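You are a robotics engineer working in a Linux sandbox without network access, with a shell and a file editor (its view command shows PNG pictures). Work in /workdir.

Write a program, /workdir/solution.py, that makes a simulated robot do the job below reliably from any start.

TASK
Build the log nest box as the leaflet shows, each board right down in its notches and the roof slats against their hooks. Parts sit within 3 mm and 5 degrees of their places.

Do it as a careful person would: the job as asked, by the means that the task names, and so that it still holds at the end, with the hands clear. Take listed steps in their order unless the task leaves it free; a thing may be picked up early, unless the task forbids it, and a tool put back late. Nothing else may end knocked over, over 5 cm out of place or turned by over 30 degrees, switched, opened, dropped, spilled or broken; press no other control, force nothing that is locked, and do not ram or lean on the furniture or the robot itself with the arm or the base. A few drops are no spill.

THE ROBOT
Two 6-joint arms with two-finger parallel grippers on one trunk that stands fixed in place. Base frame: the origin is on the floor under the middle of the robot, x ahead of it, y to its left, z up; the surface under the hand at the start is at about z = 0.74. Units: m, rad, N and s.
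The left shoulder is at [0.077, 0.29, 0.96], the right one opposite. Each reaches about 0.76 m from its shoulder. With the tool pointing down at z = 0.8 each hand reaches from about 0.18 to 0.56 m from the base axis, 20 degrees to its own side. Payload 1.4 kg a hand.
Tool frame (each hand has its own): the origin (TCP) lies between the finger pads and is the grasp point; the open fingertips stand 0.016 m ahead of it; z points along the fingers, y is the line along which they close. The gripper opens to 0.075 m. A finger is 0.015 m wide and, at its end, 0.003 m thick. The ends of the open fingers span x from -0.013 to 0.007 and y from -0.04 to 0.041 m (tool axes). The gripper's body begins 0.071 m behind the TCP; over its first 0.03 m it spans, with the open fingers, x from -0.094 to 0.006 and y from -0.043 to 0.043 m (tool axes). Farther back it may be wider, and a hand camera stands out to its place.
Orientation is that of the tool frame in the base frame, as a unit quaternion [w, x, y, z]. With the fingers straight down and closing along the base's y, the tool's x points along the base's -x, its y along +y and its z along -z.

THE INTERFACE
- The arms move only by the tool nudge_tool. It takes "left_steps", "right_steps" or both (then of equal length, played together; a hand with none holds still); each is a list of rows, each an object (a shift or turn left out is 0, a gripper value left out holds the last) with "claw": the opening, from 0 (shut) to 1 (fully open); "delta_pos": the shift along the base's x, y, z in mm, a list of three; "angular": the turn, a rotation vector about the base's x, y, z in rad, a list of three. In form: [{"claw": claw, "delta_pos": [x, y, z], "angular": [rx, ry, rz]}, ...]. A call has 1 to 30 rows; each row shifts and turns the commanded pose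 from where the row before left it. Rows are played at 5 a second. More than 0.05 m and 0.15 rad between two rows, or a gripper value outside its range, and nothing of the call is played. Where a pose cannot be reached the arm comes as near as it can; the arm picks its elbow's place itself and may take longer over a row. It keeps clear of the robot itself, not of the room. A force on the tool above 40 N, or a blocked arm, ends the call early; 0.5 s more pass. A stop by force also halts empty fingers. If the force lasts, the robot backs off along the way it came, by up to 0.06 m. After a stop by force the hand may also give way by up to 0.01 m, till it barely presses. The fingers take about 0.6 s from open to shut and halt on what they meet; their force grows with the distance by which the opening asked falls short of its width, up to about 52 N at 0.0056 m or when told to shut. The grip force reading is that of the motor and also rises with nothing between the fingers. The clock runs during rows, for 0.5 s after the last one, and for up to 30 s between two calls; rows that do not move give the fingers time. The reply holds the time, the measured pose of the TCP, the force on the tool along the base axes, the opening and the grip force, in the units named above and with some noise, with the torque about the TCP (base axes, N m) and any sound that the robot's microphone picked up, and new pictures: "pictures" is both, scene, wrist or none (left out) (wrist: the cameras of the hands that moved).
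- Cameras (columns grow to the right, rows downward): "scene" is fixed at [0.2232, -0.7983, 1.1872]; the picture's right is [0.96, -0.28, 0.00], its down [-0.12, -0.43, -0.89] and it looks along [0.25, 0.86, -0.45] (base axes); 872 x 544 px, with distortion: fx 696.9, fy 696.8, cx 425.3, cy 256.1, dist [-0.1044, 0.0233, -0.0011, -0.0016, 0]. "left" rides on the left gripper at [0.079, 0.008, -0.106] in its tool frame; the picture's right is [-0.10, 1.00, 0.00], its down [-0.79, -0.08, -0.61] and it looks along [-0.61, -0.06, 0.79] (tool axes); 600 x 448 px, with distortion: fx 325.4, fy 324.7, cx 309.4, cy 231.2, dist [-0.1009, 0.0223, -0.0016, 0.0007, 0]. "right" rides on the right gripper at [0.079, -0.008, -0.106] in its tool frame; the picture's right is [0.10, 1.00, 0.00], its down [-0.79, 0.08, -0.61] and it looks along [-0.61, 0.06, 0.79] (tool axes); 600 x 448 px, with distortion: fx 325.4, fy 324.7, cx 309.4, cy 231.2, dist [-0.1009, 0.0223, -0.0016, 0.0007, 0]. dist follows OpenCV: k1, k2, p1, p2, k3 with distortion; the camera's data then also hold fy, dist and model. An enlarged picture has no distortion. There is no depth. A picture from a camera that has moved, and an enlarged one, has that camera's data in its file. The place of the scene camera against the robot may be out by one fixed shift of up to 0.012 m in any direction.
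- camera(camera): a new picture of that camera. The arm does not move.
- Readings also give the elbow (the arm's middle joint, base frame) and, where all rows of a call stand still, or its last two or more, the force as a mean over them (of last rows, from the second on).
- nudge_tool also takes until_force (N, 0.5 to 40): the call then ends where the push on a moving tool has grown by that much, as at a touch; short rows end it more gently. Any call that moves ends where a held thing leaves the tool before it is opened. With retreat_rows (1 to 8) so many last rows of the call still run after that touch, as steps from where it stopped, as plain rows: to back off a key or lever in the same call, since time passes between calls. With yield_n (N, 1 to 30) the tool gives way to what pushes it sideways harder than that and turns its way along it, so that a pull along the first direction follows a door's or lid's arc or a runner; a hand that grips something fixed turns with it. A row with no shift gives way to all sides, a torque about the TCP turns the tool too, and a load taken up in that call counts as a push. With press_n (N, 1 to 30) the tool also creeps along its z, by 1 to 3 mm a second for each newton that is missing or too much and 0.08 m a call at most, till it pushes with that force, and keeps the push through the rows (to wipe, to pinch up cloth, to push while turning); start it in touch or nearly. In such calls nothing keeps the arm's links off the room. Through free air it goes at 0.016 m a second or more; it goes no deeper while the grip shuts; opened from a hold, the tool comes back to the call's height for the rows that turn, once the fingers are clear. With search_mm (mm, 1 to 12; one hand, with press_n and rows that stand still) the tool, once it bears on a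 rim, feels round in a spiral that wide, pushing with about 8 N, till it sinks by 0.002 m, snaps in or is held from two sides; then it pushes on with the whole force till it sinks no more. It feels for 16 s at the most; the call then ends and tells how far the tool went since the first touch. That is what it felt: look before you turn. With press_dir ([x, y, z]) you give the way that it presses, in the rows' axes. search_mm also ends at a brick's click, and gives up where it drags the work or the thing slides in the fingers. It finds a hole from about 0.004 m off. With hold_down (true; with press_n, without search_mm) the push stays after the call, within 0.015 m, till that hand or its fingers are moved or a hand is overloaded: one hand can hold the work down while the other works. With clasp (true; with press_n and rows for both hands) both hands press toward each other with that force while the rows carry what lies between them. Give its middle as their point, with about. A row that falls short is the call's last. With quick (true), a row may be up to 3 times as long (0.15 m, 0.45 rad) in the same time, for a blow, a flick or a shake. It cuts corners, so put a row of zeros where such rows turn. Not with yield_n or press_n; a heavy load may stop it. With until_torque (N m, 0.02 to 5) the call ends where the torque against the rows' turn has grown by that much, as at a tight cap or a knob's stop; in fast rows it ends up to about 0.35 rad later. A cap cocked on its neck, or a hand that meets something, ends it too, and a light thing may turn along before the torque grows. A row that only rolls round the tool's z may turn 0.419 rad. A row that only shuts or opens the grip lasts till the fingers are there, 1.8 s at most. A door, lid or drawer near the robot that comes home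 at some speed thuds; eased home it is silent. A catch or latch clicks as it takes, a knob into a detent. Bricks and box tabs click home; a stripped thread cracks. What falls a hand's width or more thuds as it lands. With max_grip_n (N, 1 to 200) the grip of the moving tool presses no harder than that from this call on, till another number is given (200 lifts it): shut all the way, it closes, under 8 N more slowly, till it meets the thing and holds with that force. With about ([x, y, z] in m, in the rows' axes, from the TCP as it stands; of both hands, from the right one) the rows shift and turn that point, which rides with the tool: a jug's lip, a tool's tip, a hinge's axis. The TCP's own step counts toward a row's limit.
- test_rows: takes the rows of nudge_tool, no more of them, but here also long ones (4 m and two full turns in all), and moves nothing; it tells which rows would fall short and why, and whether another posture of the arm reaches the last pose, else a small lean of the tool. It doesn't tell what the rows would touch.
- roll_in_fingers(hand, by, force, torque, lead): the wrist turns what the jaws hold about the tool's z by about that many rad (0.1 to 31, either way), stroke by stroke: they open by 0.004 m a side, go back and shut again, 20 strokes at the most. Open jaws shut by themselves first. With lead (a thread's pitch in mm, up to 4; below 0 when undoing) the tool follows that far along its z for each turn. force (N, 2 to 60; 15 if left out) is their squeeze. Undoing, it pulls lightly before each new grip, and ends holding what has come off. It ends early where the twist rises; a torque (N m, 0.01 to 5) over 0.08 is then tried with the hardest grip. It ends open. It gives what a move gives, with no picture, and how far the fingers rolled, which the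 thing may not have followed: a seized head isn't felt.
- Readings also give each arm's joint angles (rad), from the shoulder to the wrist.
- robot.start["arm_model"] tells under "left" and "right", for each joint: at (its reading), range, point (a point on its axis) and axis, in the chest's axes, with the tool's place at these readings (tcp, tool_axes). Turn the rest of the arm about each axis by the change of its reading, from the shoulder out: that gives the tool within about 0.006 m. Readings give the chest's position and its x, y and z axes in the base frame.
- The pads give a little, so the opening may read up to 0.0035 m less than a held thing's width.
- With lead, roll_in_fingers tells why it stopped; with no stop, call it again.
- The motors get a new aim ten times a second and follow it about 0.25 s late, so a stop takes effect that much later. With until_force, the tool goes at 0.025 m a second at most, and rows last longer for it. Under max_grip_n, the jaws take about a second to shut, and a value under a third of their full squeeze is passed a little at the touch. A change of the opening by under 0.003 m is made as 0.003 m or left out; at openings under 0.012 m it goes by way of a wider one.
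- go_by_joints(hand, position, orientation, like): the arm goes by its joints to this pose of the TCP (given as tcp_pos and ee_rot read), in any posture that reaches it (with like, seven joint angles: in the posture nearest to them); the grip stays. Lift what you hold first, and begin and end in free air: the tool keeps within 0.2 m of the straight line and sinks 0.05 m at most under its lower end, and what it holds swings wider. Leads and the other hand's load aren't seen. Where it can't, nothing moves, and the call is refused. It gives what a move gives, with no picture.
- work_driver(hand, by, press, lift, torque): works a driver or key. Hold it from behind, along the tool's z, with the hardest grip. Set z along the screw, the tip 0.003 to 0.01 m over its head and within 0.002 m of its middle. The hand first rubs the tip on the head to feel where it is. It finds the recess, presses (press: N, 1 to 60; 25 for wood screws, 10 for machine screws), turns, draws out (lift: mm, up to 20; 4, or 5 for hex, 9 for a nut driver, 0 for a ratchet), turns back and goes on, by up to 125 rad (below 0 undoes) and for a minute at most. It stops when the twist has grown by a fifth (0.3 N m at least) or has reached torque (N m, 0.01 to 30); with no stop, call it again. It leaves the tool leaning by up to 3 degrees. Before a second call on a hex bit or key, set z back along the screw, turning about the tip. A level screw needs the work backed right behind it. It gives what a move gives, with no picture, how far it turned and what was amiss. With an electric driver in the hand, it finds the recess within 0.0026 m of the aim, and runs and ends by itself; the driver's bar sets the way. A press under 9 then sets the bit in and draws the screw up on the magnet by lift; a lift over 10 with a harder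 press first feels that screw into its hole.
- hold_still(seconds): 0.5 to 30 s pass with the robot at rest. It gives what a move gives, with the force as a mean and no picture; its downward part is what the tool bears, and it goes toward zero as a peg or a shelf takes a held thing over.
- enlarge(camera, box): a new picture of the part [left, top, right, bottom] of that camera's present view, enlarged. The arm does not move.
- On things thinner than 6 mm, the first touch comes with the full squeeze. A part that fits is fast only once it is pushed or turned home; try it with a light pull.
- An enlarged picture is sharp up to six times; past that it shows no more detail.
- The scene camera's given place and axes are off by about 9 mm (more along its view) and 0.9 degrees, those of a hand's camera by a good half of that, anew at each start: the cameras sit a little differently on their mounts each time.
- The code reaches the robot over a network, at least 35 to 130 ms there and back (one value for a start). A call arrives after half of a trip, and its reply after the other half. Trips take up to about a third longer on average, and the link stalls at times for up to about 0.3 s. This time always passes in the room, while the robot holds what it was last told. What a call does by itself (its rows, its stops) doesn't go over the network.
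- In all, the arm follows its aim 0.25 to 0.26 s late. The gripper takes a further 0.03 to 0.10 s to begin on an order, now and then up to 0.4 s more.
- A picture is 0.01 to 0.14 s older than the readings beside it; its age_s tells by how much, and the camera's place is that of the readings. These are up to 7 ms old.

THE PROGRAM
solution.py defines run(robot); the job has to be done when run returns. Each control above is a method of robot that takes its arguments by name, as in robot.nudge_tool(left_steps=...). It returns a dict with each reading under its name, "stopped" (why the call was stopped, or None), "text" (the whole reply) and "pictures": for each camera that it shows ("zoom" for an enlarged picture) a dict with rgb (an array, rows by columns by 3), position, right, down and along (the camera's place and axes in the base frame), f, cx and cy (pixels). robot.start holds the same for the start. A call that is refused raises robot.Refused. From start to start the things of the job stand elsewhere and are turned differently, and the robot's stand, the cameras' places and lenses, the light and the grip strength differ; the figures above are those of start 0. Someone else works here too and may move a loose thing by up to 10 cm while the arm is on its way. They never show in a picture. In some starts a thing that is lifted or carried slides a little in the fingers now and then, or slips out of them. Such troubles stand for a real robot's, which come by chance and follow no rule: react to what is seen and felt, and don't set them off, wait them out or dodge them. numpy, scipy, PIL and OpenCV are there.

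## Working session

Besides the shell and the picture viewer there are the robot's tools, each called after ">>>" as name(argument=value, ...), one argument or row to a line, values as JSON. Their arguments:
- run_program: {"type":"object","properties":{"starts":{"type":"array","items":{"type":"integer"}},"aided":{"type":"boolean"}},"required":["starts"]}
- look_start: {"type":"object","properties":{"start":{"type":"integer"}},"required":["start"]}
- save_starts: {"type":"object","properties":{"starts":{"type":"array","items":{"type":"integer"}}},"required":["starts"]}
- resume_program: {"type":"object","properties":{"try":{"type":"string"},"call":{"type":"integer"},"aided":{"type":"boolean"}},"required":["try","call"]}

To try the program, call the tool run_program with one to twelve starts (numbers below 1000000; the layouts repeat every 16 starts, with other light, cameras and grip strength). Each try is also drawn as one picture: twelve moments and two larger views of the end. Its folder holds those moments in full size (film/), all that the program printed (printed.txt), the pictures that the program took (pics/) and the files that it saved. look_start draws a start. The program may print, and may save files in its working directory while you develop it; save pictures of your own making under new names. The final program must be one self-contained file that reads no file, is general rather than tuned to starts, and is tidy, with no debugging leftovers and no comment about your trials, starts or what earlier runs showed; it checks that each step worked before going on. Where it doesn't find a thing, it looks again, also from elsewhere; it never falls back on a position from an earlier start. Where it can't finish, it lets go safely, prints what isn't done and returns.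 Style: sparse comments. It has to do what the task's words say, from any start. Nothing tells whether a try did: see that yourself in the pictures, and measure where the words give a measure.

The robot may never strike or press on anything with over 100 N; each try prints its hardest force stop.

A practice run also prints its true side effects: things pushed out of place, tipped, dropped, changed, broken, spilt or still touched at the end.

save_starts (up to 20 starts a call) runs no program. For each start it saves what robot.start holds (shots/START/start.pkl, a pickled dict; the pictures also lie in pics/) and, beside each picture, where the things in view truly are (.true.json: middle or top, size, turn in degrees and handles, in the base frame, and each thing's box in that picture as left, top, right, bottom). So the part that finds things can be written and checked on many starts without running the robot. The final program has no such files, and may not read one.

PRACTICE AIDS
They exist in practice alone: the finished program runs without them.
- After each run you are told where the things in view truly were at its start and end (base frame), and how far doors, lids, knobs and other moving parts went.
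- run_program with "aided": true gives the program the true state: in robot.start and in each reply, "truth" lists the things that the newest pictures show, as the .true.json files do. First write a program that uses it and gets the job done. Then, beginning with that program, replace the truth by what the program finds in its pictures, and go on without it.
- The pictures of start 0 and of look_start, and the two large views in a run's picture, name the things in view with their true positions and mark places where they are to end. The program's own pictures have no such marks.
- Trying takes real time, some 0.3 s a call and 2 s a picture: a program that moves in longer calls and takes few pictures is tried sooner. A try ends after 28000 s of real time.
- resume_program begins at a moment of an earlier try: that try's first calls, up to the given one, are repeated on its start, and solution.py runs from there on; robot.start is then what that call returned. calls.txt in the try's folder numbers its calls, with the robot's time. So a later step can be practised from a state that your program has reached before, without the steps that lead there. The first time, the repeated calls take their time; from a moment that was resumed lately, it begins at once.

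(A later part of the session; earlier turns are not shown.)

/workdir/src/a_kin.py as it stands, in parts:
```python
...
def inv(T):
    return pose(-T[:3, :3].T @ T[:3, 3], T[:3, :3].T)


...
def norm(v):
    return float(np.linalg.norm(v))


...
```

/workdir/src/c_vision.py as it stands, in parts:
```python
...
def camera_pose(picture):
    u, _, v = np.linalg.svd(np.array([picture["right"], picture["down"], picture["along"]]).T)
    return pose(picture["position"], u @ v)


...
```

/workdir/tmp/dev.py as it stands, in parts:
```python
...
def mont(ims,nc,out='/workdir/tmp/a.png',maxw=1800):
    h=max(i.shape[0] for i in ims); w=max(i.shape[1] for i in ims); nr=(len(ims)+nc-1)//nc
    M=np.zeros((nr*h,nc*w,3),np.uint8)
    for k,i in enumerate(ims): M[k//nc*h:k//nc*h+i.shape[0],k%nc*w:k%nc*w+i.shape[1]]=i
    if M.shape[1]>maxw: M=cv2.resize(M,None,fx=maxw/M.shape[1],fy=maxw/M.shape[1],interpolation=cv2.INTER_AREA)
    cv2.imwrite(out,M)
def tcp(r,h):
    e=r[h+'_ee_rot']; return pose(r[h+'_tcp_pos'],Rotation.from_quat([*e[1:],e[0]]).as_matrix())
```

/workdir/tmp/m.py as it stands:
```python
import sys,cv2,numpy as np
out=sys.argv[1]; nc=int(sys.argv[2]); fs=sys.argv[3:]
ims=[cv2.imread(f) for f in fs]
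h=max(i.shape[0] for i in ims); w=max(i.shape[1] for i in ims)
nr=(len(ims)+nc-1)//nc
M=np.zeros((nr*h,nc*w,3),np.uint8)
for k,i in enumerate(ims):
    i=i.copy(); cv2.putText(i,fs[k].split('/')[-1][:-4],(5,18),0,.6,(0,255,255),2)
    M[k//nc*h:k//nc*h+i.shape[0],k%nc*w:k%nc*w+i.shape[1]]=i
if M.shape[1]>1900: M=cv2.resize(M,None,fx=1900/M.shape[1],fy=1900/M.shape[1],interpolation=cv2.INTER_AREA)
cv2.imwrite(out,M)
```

View /workdir/start0/pics/000_scene.png

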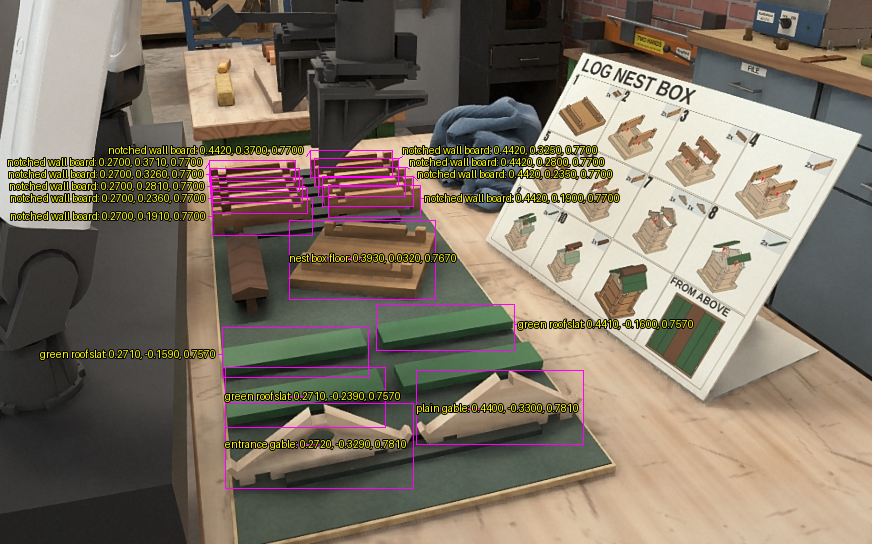

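```bash
cd /workdir && ls runs/003_start0 runs/003_start0/pics runs/004_start0/pics runs/005_start0/pics | head -120; cat shots/0/pics/000_scene.true.json | head -60; python3 -c "
import pickle
s=pickle.load(open('shots/0/start.pkl','rb'))
print(s.keys()); print(s['text'][:3000]); print(s['arm_model'])"
```

```text
runs/003_start0:
calls.txt
film
film.png
pics
printed.txt
solution.py

runs/003_start0/pics:
000_left.json
000_left.png
000_right.json
000_right.png
000_scene.json
000_scene.png
001_zoom.json
001_zoom.png
002_zoom.json
002_zoom.png
003_zoom.json
003_zoom.png
004_zoom.json
004_zoom.png
005_zoom.json
005_zoom.png
006_zoom.json
006_zoom.png
007_zoom.json
007_zoom.png
008_zoom.json
008_zoom.png
009_zoom.json
009_zoom.png
010_zoom.json
010_zoom.png
011_zoom.json
011_zoom.png
012_zoom.json
012_zoom.png

runs/004_start0/pics:
000_left.json
000_left.png
000_right.json
000_right.png
000_scene.json
000_scene.png
002_zoom.json
002_zoom.png
004_zoom.json
004_zoom.png
007_zoom.json
007_zoom.png
009_zoom.json
009_zoom.png
012_zoom.json
012_zoom.png
015_zoom.json
015_zoom.png
017_zoom.json
017_zoom.png
020_zoom.json
020_zoom.png
022_zoom.json
022_zoom.png
024_zoom.json
024_zoom.png
027_zoom.json
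027_zoom.png
028_left.json
028_left.png
084_zoom.json
084_zoom.png
086_zoom.json
086_zoom.png
089_zoom.json
089_zoom.png
091_zoom.json
091_zoom.png
094_zoom.json
094_zoom.png
097_zoom.json
097_zoom.png
099_zoom.json
099_zoom.png
101_zoom.json
101_zoom.png
104_zoom.json
104_zoom.png
106_zoom.json
106_zoom.png
108_zoom.json
108_zoom.png
109_right.json
109_right.png

runs/005_start0/pics:
000_left.json
000_left.png
000_right.json
000_right.png
000_scene.json
000_scene.png
005_zoom.json
005_zoom.png
006_zoom.json
006_zoom.png
008_zoom.json
008_zoom.png
010_zoom.json
010_zoom.png
012_zoom.json
012_zoom.png
013_zoom.json
013_zoom.png
015_zoom.json
015_zoom.png
019_zoom.json
019_zoom.png
020_zoom.json
{"time_s": 0.0, "things": [{"name": "nest box floor", "centre": [0.393, 0.032, 0.767], "size": [0.164, 0.164, 0.035], "yaw": -26.0, "tilt": 0, "foot_top_z": [0.75, 0.785], "box": [289, 220, 435, 299]}, {"name": "notched wall board", "centre": [0.27, 0.191, 0.77], "size": [0.144, 0.012, 0.04], "yaw": 0.0, "tilt": 0, "foot_top_z": [0.75, 0.79], "box": [212, 197, 312, 235]}, {"name": "notched wall board", "centre": [0.442, 0.19, 0.77], "size": [0.144, 0.012, 0.04], "yaw": 0.0, "tilt": 0, "foot_top_z": [0.75, 0.79], "box": [328, 185, 420, 217]}, {"name": "notched wall board", "centre": [0.27, 0.236, 0.77], "size": [0.144, 0.012, 0.04], "yaw": 0.0, "tilt": 0, "foot_top_z": [0.75, 0.79], "box": [212, 187, 307, 213]}, {"name": "notched wall board", "centre": [0.442, 0.235, 0.77], "size": [0.144, 0.012, 0.04], "yaw": 0.0, "tilt": 0, "foot_top_z": [0.75, 0.79], "box": [322, 176, 413, 206]}, {"name": "notched wall board", "centre": [0.27, 0.281, 0.77], "size": [0.144, 0.012, 0.04], "yaw": 0.0, "tilt": 0, "foot_top_z": [0.75, 0.79], "box": [211, 177, 302, 202]}, {"name": "notched wall board",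 "centre": [0.442, 0.28, 0.77], "size": [0.144, 0.012, 0.04], "yaw": 0.0, "tilt": 0, "foot_top_z": [0.75, 0.79], "box": [318, 167, 405, 196]}, {"name": "notched wall board", "centre": [0.27, 0.326, 0.77], "size": [0.144, 0.012, 0.04], "yaw": 0.0, "tilt": 0, "foot_top_z": [0.75, 0.79], "box": [210, 168, 299, 191]}, {"name": "notched wall board", "centre": [0.442, 0.325, 0.77], "size": [0.144, 0.012, 0.04], "yaw": 0.0, "tilt": 0, "foot_top_z": [0.75, 0.79], "box": [314, 158, 398, 186]}, {"name": "notched wall board", "centre": [0.27, 0.371, 0.77], "size": [0.144, 0.012, 0.04], "yaw": 0.0, "tilt": 0, "foot_top_z": [0.75, 0.79], "box": [209, 160, 295, 181]}, {"name": "notched wall board", "centre": [0.442, 0.37, 0.77], "size": [0.144, 0.012, 0.04], "yaw": 0.0, "tilt": 0, "foot_top_z": [0.75, 0.79], "box": [310, 150, 392, 177]}, {"name": "entrance gable", "centre": [0.272, -0.329, 0.781], "size": [0.161, 0.012, 0.063], "yaw": 0.0, "tilt": 0, "foot_top_z": [0.75, 0.813], "box": [225, 403, 413, 488]}, {"name": "plain gable", "centre": [0.44, -0.33, 0.781], "size": [0.161, 0.012, 0.063], "yaw": 0.0, "tilt": 0, "foot_top_z": [0.75, 0.813], "box": [416, 370, 583, 444]}, {"name": "green roof slat", "centre": [0.271, -0.159, 0.757], "size": [0.038, 0.152, 0.014], "yaw": -90.0, "tilt": 0, "foot_top_z": [0.75, 0.764], "box": [222, 327, 368, 377]}, {"name": "green roof slat", "centre": [0.441, -0.16, 0.757], "size": [0.038, 0.152, 0.014], "yaw": -90.0, "tilt": 0, "foot_top_z": [0.75, 0.764], "box": [376, 304, 514, 350]}, {"name": "green roof slat", "centre": [0.271, -0.239, 0.757], "size": [0.038, 0.152, 0.014], "yaw": -90.0, "tilt": 0, "foot_top_z": [0.75, 0.764], "box": [225, 367, 385, 427]}]}dict_keys(['stopped', 'text', 'clock', 'left_tcp_pos', 'left_ee_rot', 'left_force', 'left_torque',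 'left_finger_gap', 'left_grip_force', 'left_joint angles', 'left_elbow', 'right_tcp_pos', 'right_ee_rot', 'right_force', 'right_torque', 'right_finger_gap', 'right_grip_force', 'right_joint angles', 'right_elbow', 'chest position', 'chest axes', 'pictures', 'arm_model'])
clock: 0.0
left_tcp_pos: [0.3091, 0.1282, 0.9722]
left_ee_rot: [0.003, 0.0, 1.0, -0.005]
left_force: [-0.9, -0.4, 0.5]
left_torque: [0.0, -0.01, -0.04]
left_finger_gap: 0.0749
left_grip_force: 0.1
left_joint angles: [0.527, 0.25, 0.0, 1.574, 1.309, 1.564, 0.527]
left_elbow: [0.134, 0.257, 1.2159]
right_tcp_pos: [0.3187, -0.1061, 0.9716]
right_ee_rot: [0.008, -0.002, 1.0, 0.006]
right_force: [-0.7, 0.2, -1.0]
right_torque: [-0.01, -0.03, -0.04]
right_finger_gap: 0.0749
right_grip_force: 0.1
right_joint angles: [0.569, 0.318, 0.0, 1.487, 1.318, 1.569, 0.565]
right_elbow: [0.146, -0.245, 1.2109]
chest position: [-0.0001, 0.0, 0.9598]
chest axes: [[1.0, -0.0002, 0.0], [0.0002, 1.0, 0.0], [0.0, 0.0, 1.0]]
{'left': {'at': [0.52639, 0.24976, 0.00017, 1.57359, 1.309, 1.56382, 0.52709], 'range': [[-2.58309, 3.01942], [-1.53589, 2.05949], [0.0, 0.0], [0.03491, 3.05433], [-1.53589, 1.53589], [0.03491, 3.10669], [-2.05949, 2.05949]], 'point': [[0.06, 0.3, -0.0409], [0.0773, 0.2899, 0.0], [0.0773, 0.2899, 0.0], [0.1337, 0.2572, 0.2558], [0.3518, 0.1304, 0.2527], [0.3865, 0.1103, 0.1791], [0.3525, 0.1297, 0.1434]], 'axis': [[0.0, 0.0, -1.0], [0.5024, 0.8646, 0.0], [0.0, 0.0, 0.0], [0.5024, 0.8646, 0.0], [0.5024, 0.8646, 0.0], [0.8646, -0.5024, 0.0093], [-0.0046, 0.0107, 0.9999]], 'slides': [False, False, False, False, False, False, False], 'tcp': [0.3091, 0.1283, 0.0122], 'tool_axes': [[-1.0, -0.0007, -0.0046], [-0.0006, 0.9999, -0.0107], [0.0046, -0.0107, -0.9999]]}, 'right': {'at': [0.56898, 0.31748, 0.0, 1.4865, 1.31772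, 1.56923, 0.56549], 'range': [[-2.58309, 3.01942], [-1.53589, 2.05949], [0.0, 0.0], [0.03491, 3.05433], [-1.53589, 1.53589], [0.03491, 3.10669], [-2.05949, 2.05949]], 'point': [[0.06, -0.3, -0.0409], [0.0768, -0.2892, 0.0], [0.0768, -0.2892, 0.0], [0.1462, -0.2448, 0.2508], [0.3587, -0.1089, 0.2526], [0.3933, -0.0868, 0.1794], [0.3606, -0.1077, 0.1433]], 'axis': [[0.0, 0.0, 1.0], [-0.5388, 0.8424, 0.0], [0.0, 0.0, 0.0], [-0.5388, 0.8424, 0.0], [-0.5388, 0.8424, 0.0], [-0.8422, -0.5387, -0.0199], [0.016, 0.012, -0.9998]], 'slides': [False, False, False, False, False, False, False], 'tcp': [0.3186, -0.1063, 0.0116], 'tool_axes': [[-0.9999, -0.0036, -0.016], [-0.0038, 0.9999, 0.0119], [0.016, 0.012, -0.9998]]}}
```

```bash
cd /workdir && python3 tmp/m.py tmp/a.png 3 runs/003_start0/pics/00[1-9]_zoom.png runs/003_start0/pics/01[0-2]_zoom.png
```

```text
(no output)
```

View /workdir/tmp/a.png

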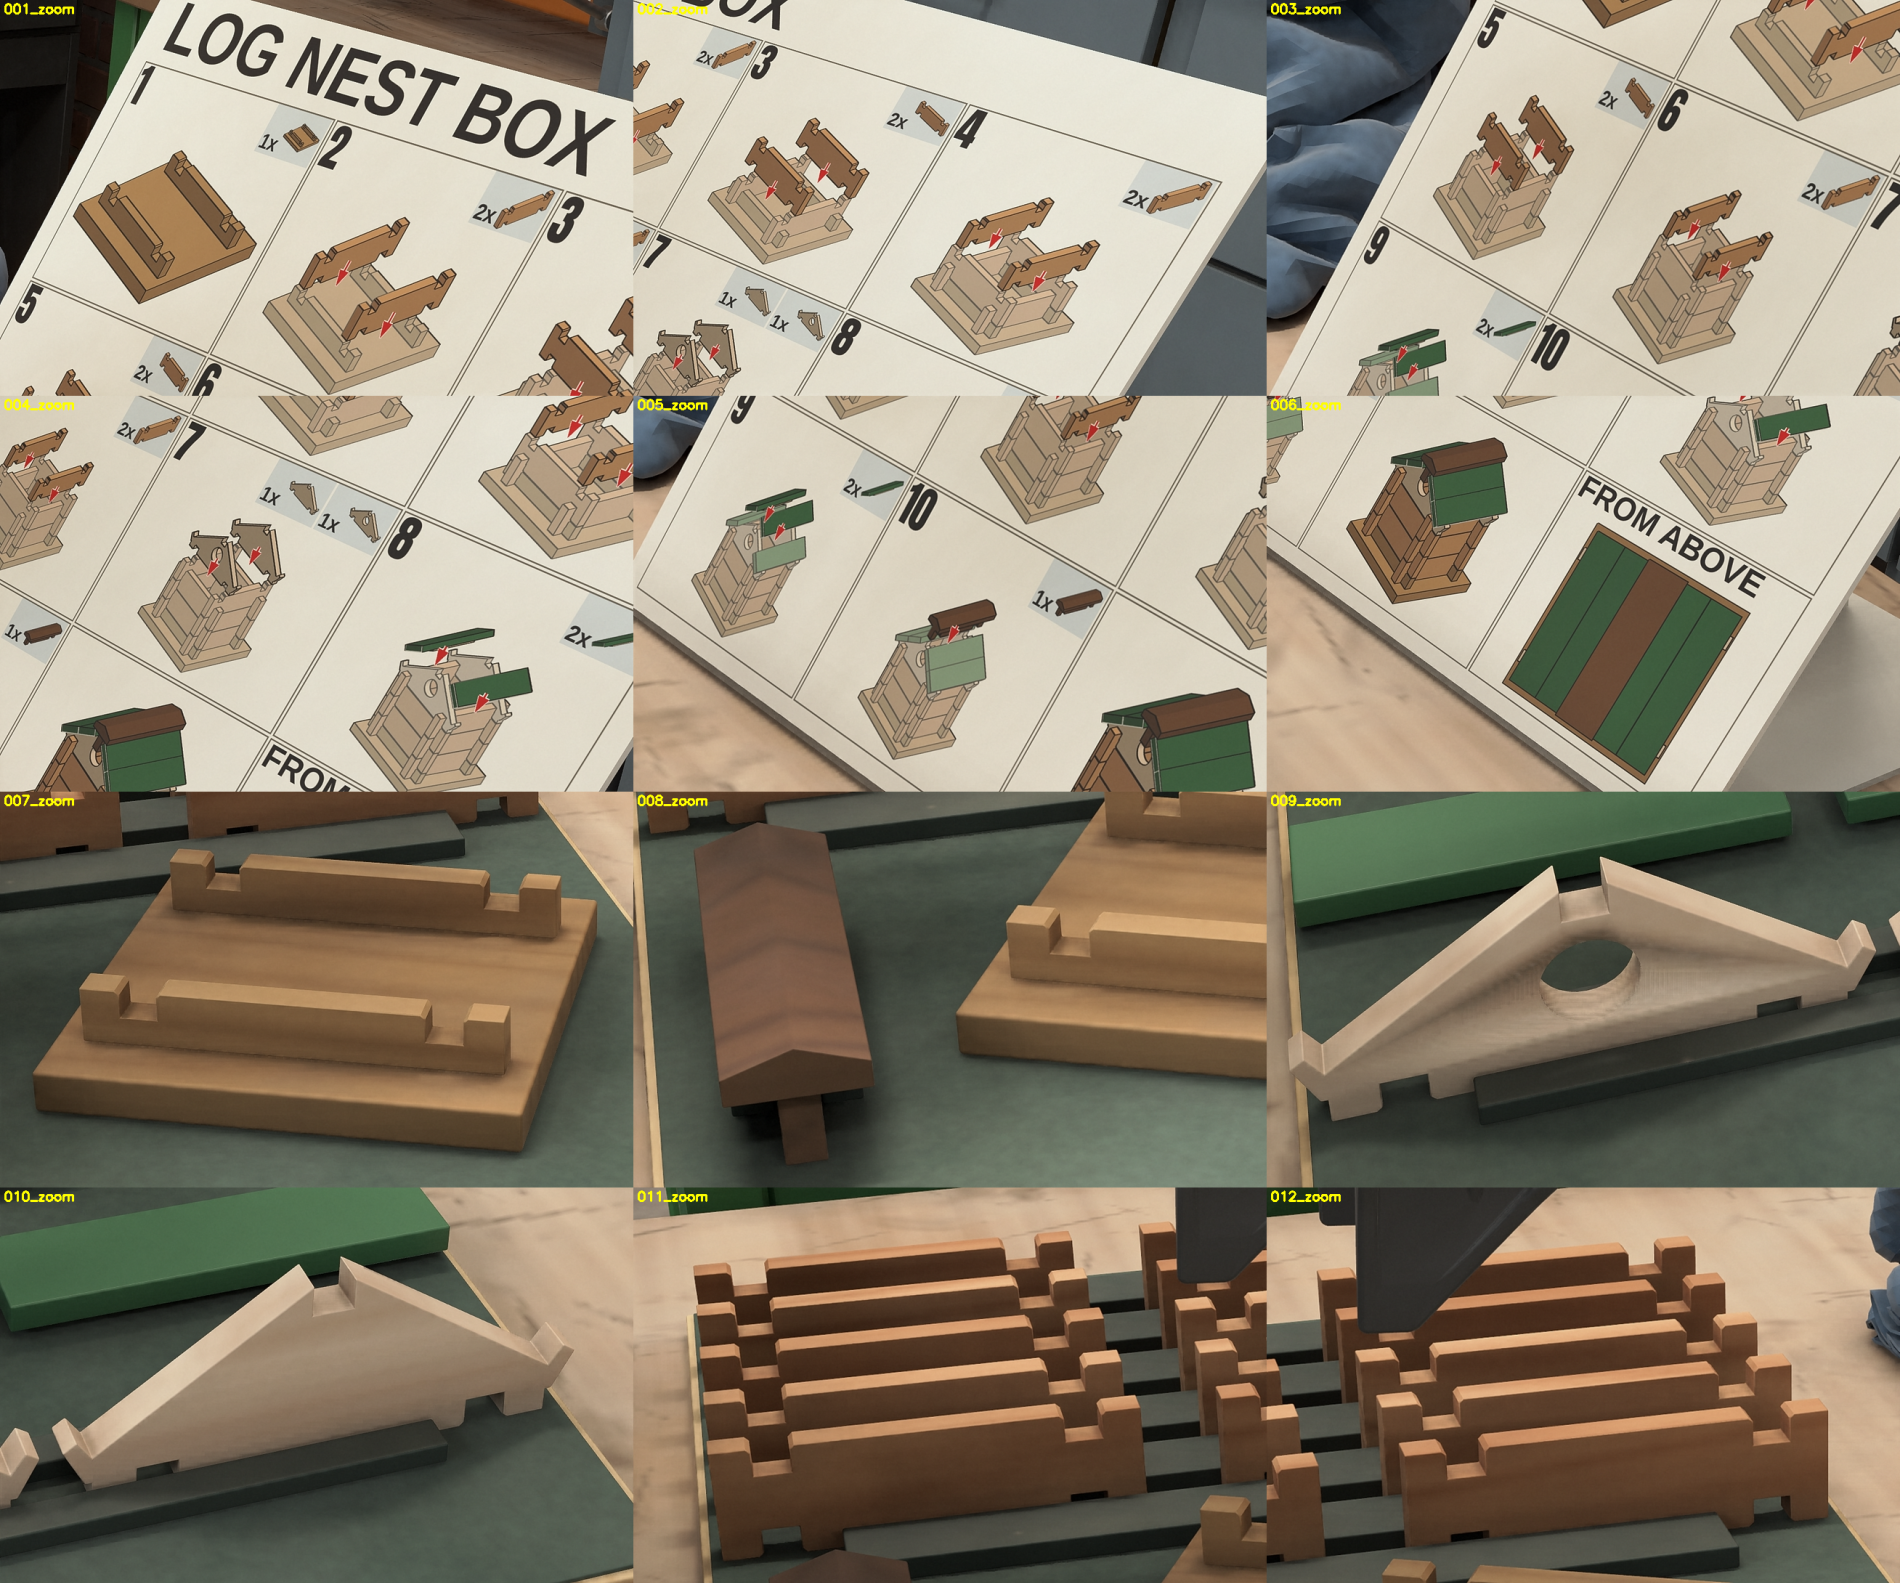

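```bash
cd /workdir && cat > tmp/t10.py <<'E'
exec(open('/workdir/tmp/dev.py').read())
L=pickle.load(open('runs/005_start0/log.pkl','rb'))
ims=[]
for l in L:
    if l['tag']=='finger':
        im=l['pic']['rgb'][...,::-1]; im=(255*(im/255.)**.55).astype(np.uint8)
        ims.append(im); print(l['h'],l['r'][l['h']+'_finger_gap'])
mont([ims[i] for i in (0,1,3,5,6,8)],3)
l=[l for l in L if l['tag']=='finger'][0]
print({k:v for k,v in l['pic'].items() if k!='rgb'}); print({k:v for k,v in l['r'].items() if k not in('pictures','text')})
E
python3 tmp/t10.py; cat tmp/t5.py tmp/t7.py
```

```text
left 0.0749
left 0.0448
left 0.0232
left 0.0122
left 0.0
right 0.0749
right 0.0448
right 0.0232
right 0.0122
right 0.0
{'position': array([0.25, 0.48, 0.99]), 'right': array([-0.25,  0.97,  0.  ]), 'down': array([0.77, 0.2 , 0.61]), 'along': array([ 0.59,  0.15, -0.79]), 'f': 288.4, 'cx': 309.2, 'cy': 229.1, 'age_s': 0.017}
{'stopped': None, 'clock': 6.1, 'left_tcp_pos': [0.3299, 0.499, 0.8813], 'left_ee_rot': [-0.001, -0.174, 0.985, 0.002], 'left_force': [-1.4, -1.3, -0.3], 'left_mean force': [-2.2, -1.95, -0.3], 'left_torque': [0.03, -0.01, 0.01], 'left_finger_gap': 0.0749, 'left_grip_force': 0.0, 'left_joint angles': [-0.6, 0.461, 0.0, 1.651, 1.031, 1.574, -0.253], 'left_elbow': [0.173, 0.3779, 1.196], 'right_tcp_pos': [0.3284, -0.4982, 0.8609], 'right_ee_rot': [0.002, 0.174, 0.985, 0.0], 'right_force': [-1.3, 1.3, 0.0], 'right_mean force': [-1.11, 0.99, -0.07], 'right_torque': [0.0, -0.01, 0.02], 'right_finger_gap': 0.0749, 'right_grip_force': 0.1, 'right_joint angles': [-0.604, 0.476, 0.0, 1.714, 0.948, 1.571, -0.251], 'right_elbow': [0.1759, -0.38, 1.195], "left joints allow a turn about the tool's z of": [1.745, -2.443], 'chest position': [-0.0001, 0.0, 0.9598], 'chest axes': [[1.0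, 0.0, 0.0], [0.0, 1.0, 0.0], [0.0, 0.0, 1.0]]}
exec(open('/workdir/tmp/dev.py').read())
from scipy.optimize import least_squares
V=pickle.load(open('tmp/cal0.pkl','rb'))
s0=pickle.load(open('shots/0/start.pkl','rb'))
for h in ('left','right'):
    c=Chain(s0['arm_model'][h],[0,0,.96])
    D=[v for v in V if v[0]==h]
    mounts=[inv(tcp(v[1],h))@v[2] for v in D]
    M=nudged(mounts[0],np.mean([difference(m,mounts[0]) for m in mounts],0))
    Q=[c.inverse(v[2]@inv(M)) for v in D]
    def torque(q):
        T,P,A=c.frames(q)
        com=[(P[1]+P[2])/2,(P[2]+P[3])/2,P[4],apply(T,[-.04,0,-.12])]; m=[1.3,.9,.45,1.0]
        first=[0,0,1,2,3,3]
        return np.array([sum(np.cross(cm-P[j],[0,0,-9.8*mm])@A[j] for cm,mm in list(zip(com,m))[first[j]:]) for j in range(6)])
    TQ=[torque(q) for q in Q]; qm=np.mean(Q,0)
    q0=np.array(s0[h+'_joint angles'])[c.JOINTS]
    S=[];st=np.zeros(6)
    for q in Q:
        st=np.clip(st+(q-q0)/.008,-1,1);S.append(st);q0=q
    G=dict(mount=(0,[.005]*3+[.01]*3),off=(1,[.05]*6),tau=(2,[.02]*6),back=(3,[.01]*6),gain=(4,[.03]*6),baset=(5,[.01]*3+[1e-6]*3),baser=(6,[1e-6]*3+[.02]*3))
    for use in (['gain'],['baset'],['baser'],['tau','gain'],['tau','baset'],['tau','baser'],['tau','back','gain'],['tau','back','baset']):
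        use=['mount','off']+use
        def f(y):
            x=np.zeros((7,6))
            for k,u in enumerate(use): x[G[u][0]]=y[6*k:6*k+6]*G[u][1]
            r=[]
            for q,t,v,sg in zip(Q,TQ,D,S):
                T=pose(c.point[0])@nudged(np.eye(4),x[5]+x[6])@pose(-c.point[0])@c.forward(q+x[1]+x[2]*t+x[3]*sg+x[4]*(q-qm))@nudged(M,x[0])
                d=difference(v[3]@inv(M),T@inv(M)); r.append(d/np.r_[[.0007]*3,[.003]*3])
            f.x=x
            return np.r_[np.ravel(r),y]
        s=least_squares(f,np.zeros(6*len(use)));r=s.fun[:6*len(D)].reshape(-1,6)*np.r_[[.7]*3,[.003/DEG]*3]
        print(h,use[2:],'cost %.0f'%s.cost,'rms',np.sqrt((r**2).mean(0)))
        if len(use)==5:
            for u in use: print('     ',u,f.x[G[u][0]]*1000)
exec(open('/workdir/tmp/dev.py').read())
D='runs/003_start0/pics/'
a=cv2.imread(D+'005_zoom.png')[255:345,570:680]; b=cv2.imread(D+'005_zoom.png')[265:355,395:505]; c=cv2.imread(D+'004_zoom.png')[300:390,550:690]; d=cv2.imread(D+'006_zoom.png')[45:165,160:340]
e=cv2.imread(D+'008_zoom.png')[320:530,90:360]; e=(255*(e/255.)**.5).astype(np.uint8)
f=cv2.imread(D+'009_zoom.png')[60:220,0:240]; f=(255*(f/255.)**.5).astype(np.uint8)
mont([cv2.resize(i,(560,int(560*i.shape[0]/i.shape[1])),interpolation=cv2.INTER_CUBIC) for i in (a,b,c,d,e,f)],3)
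```

View /workdir/tmp/a.png

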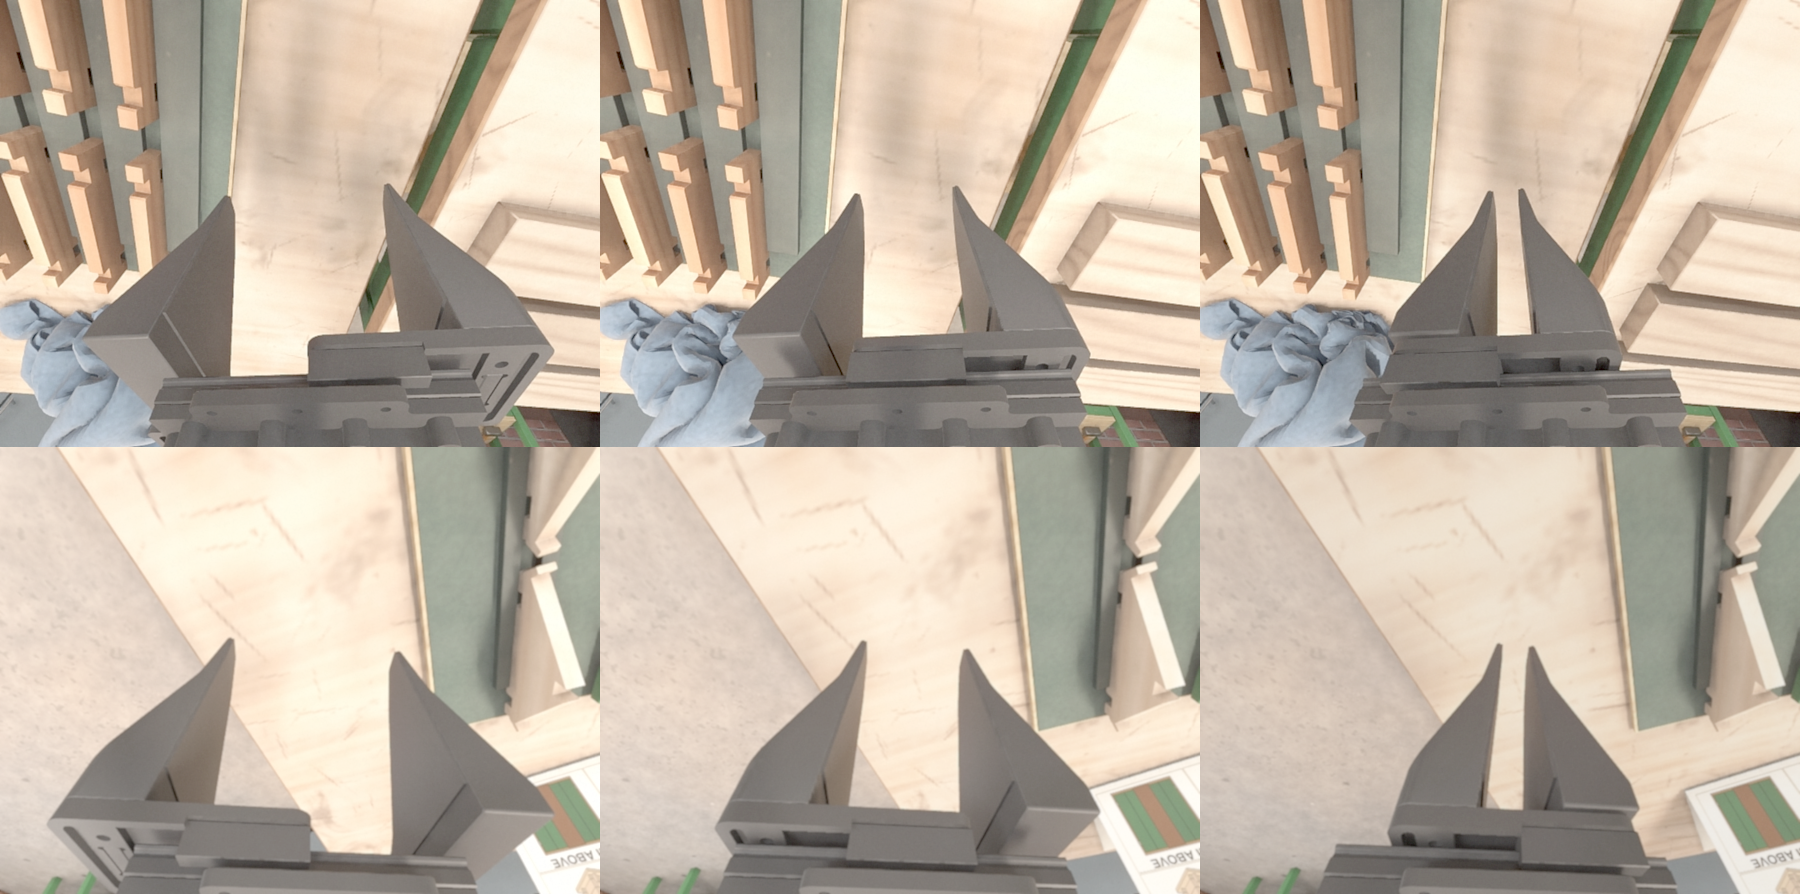

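```bash
cd /workdir && cat > tmp/t11.py <<'E'
exec(open('/workdir/tmp/dev.py').read())
L=pickle.load(open('runs/005_start0/log.pkl','rb'))
ims=[]
for h in ('right','left'):
  F=[l for l in L if l['tag']=='finger' and l['h']==h]
  M=inv(tcp(F[0]['r'],h))@camera_pose(F[0]['pic']); print(h,M[:3,3]*1000)
  R=np.array([Y,np.cross(np.array([-.61,0,.79])/norm([.61,.79]),Y),np.array([-.61,0,.79])/norm([.61,.79])]).T
  f=600;cx=700;cy=150
  K=np.array([[f,0,cx],[0,f,cy],[0,0,1.]]);p=F[0]['pic'];K0=np.array([[p['f'],0,p['cx']],[0,p['f'],p['cy']],[0,0,1]])
  Hm=K0@M[:3,:3].T@R@np.linalg.inv(K)
  W=[cv2.warpPerspective(l['pic']['rgb'],Hm,(1400,620),flags=cv2.WARP_INVERSE_MAP|cv2.INTER_CUBIC) for l in F]
  gaps=[l['r'][h+'_finger_gap'] for l in F]
  ims+= [(255*(w[...,::-1]/255.)**.55).astype(np.uint8) for w in (W[0],W[2],W[4])]
  if h=='right':
    def cross(w,v):
        g=w[v-1:v+2,:,0].astype(float).mean(0)[150:1250]; th=95
        i=np.flatnonzero((g[:-1]-th)*(g[1:]-th)<0); return 150+i+(th-g[i])/(g[i+1]-g[i])
    for v in list(range(64,130,6))+list(range(130,400,15)):
        a,b=cross(W[1],v),cross(W[3],v)
        if len(a)<4 or len(b)<4: print(v,a,b); continue
        def near(a): k=np.argmin(np.abs(a-735)); k=k if a[k]<735 else k-1; return a[max(k-1,0):k+3]
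        a,b=near(a),near(b)
        if len(a)<4 or len(b)<4: continue
        out=''
        for k,s in enumerate((-1,-1,1,1)):
            depth=f*s*(gaps[1]-gaps[3])/2/(a[k]-b[k])
            P=M[:3,3]+R@np.array([(a[k]-cx)/f,(v-cy)/f,1])*depth; P[1]-=s*gaps[1]/2
            out+=' %s'%np.round(P*1000,1)
        print(v,out)
mont([ims[i] for i in (0,3,1,4,2,5)],2)
E
python3 tmp/t11.py
```

```text
right [  80.07   -7.78 -105.62]
64 [1089.1 1172.1] []
70 [1088.7  1172.62] [1176.18]
76 [1088.5] [1176.94]
82 [1087.75 1174.57] [1177.92]
88  [ 9.9 -1.1  7.6] [10.6  0.9  6.6] [10.4  1.6  6.8] [10.2  3.9  7.2]
94  [ 9.7 -1.6  5.5] [9.6 0.9 5.7] [9.6 1.6 5.7] [10.7  4.2  3.9]
100  [10.3 -2.   2.2] [9.3 0.9 3.7] [10.3  1.1  2.3] [10.5  4.7  1.9]
106 [618.85 635.61 868.58] [696.22 712.49 769.98 790.61]
112  [10.  -2.9 -2. ] [ 9.8  1.  -1.7] [5.3 1.6 5.1] [-31.3  17.2  59.1]
118  [10.  -3.3 -4.2] [ 9.7  1.  -3.7] [ 28.6  -3.4 -31.1] [ 65.2  -9.6 -84. ]
124  [10.  -3.7 -6.3] [ 9.6  0.9 -5.7] [ 30.2  -4.  -34.9] [ 60.8  -8.3 -78.3]
130  [10.1 -4.1 -8.5] [ 9.9  0.9 -8.2] [3.4 1.2 0.9] [ 117.9  -46.2 -158.1]
145  [ 10.3  -4.9 -13.7] [ 10.3   0.7 -13.7] [-2.2  1.8  2.8] [ 10.9   7.5 -14.4]
160  [ 10.3  -5.9 -18.3] [ 10.5   0.5 -18.6] [-5.1  1.9  1. ] [ 10.8   8.7 -19. ]
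175  [ 10.2  -7.7 -22.5] [ 11.1   0.3 -23.6] [-6.8  1.8 -2.3] [ 10.8  10.4 -23.3]
190  [ 10.3  -9.4 -26.7] [ 11.2   0.2 -27.7] [-8.6  1.6 -5.4] [ 10.9  12.1 -27.5]
205  [ 11.1 -10.9 -31.4] [ 11.8   0.1 -32.1] [-11.6   1.9  -7.1] [ 118.   -54.3 -146.4]
220  [ 10.9 -12.5 -34.8] [ 11.2  -0.1 -35.2] [-13.4   1.9  -9.9] [ 11.1  15.2 -35. ]
235  [ 10.7 -14.  -38.1] [ 10.9  -0.3 -38.2] [-15.4   1.9 -12.6] [ 12.7  16.  -39.9]
250 [ 507.21  602.12  847.86 1011.6 ] [611.95 772.86 906.27]
265  [ 10.1 -17.  -43.8] [ 11.2  -0.5 -44.7] [-19.5   2.2 -17.6] [ 11.4  19.2 -44.9]
280 [ 479.67  849.88 1045.79] [589.47 707.15 774.46 934.53]
295 [ 465.93  850.95 1062.6 ] [578.1  706.39 775.54]
310  [ 10.1 -20.5 -52.1] [-28.8  -0.5 -22.4] [-26.7   2.7 -24. ] [ 11.4  22.8 -53.1]
325 [ 440.46 1096.7 ] [558.21 705.38 777.7  977.32]
340  [  9.7 -22.1 -56.8] [-32.3  -0.5 -27.7] [-30.1   2.9 -29.2] [ 11.4  24.8 -58. ]
355  [  8.9 -22.8 -58.6] [-34.6  -0.6 -29.8] [-32.6   3.1 -31.1] [ 11.3  25.8 -60.2]
370  [  8.9 -22.9 -60.8] [-36.5  -0.8 -32.3] [-34.3   3.2 -33.6] [ 11.3  25.9 -62.3]
385  [  9.  -22.9 -63. ] [-39.4  -1.  -34. ] [-36.3   3.4 -35.9] [ 11.2  26.  -64.3]
left [  79.84    8.97 -104.16]
```

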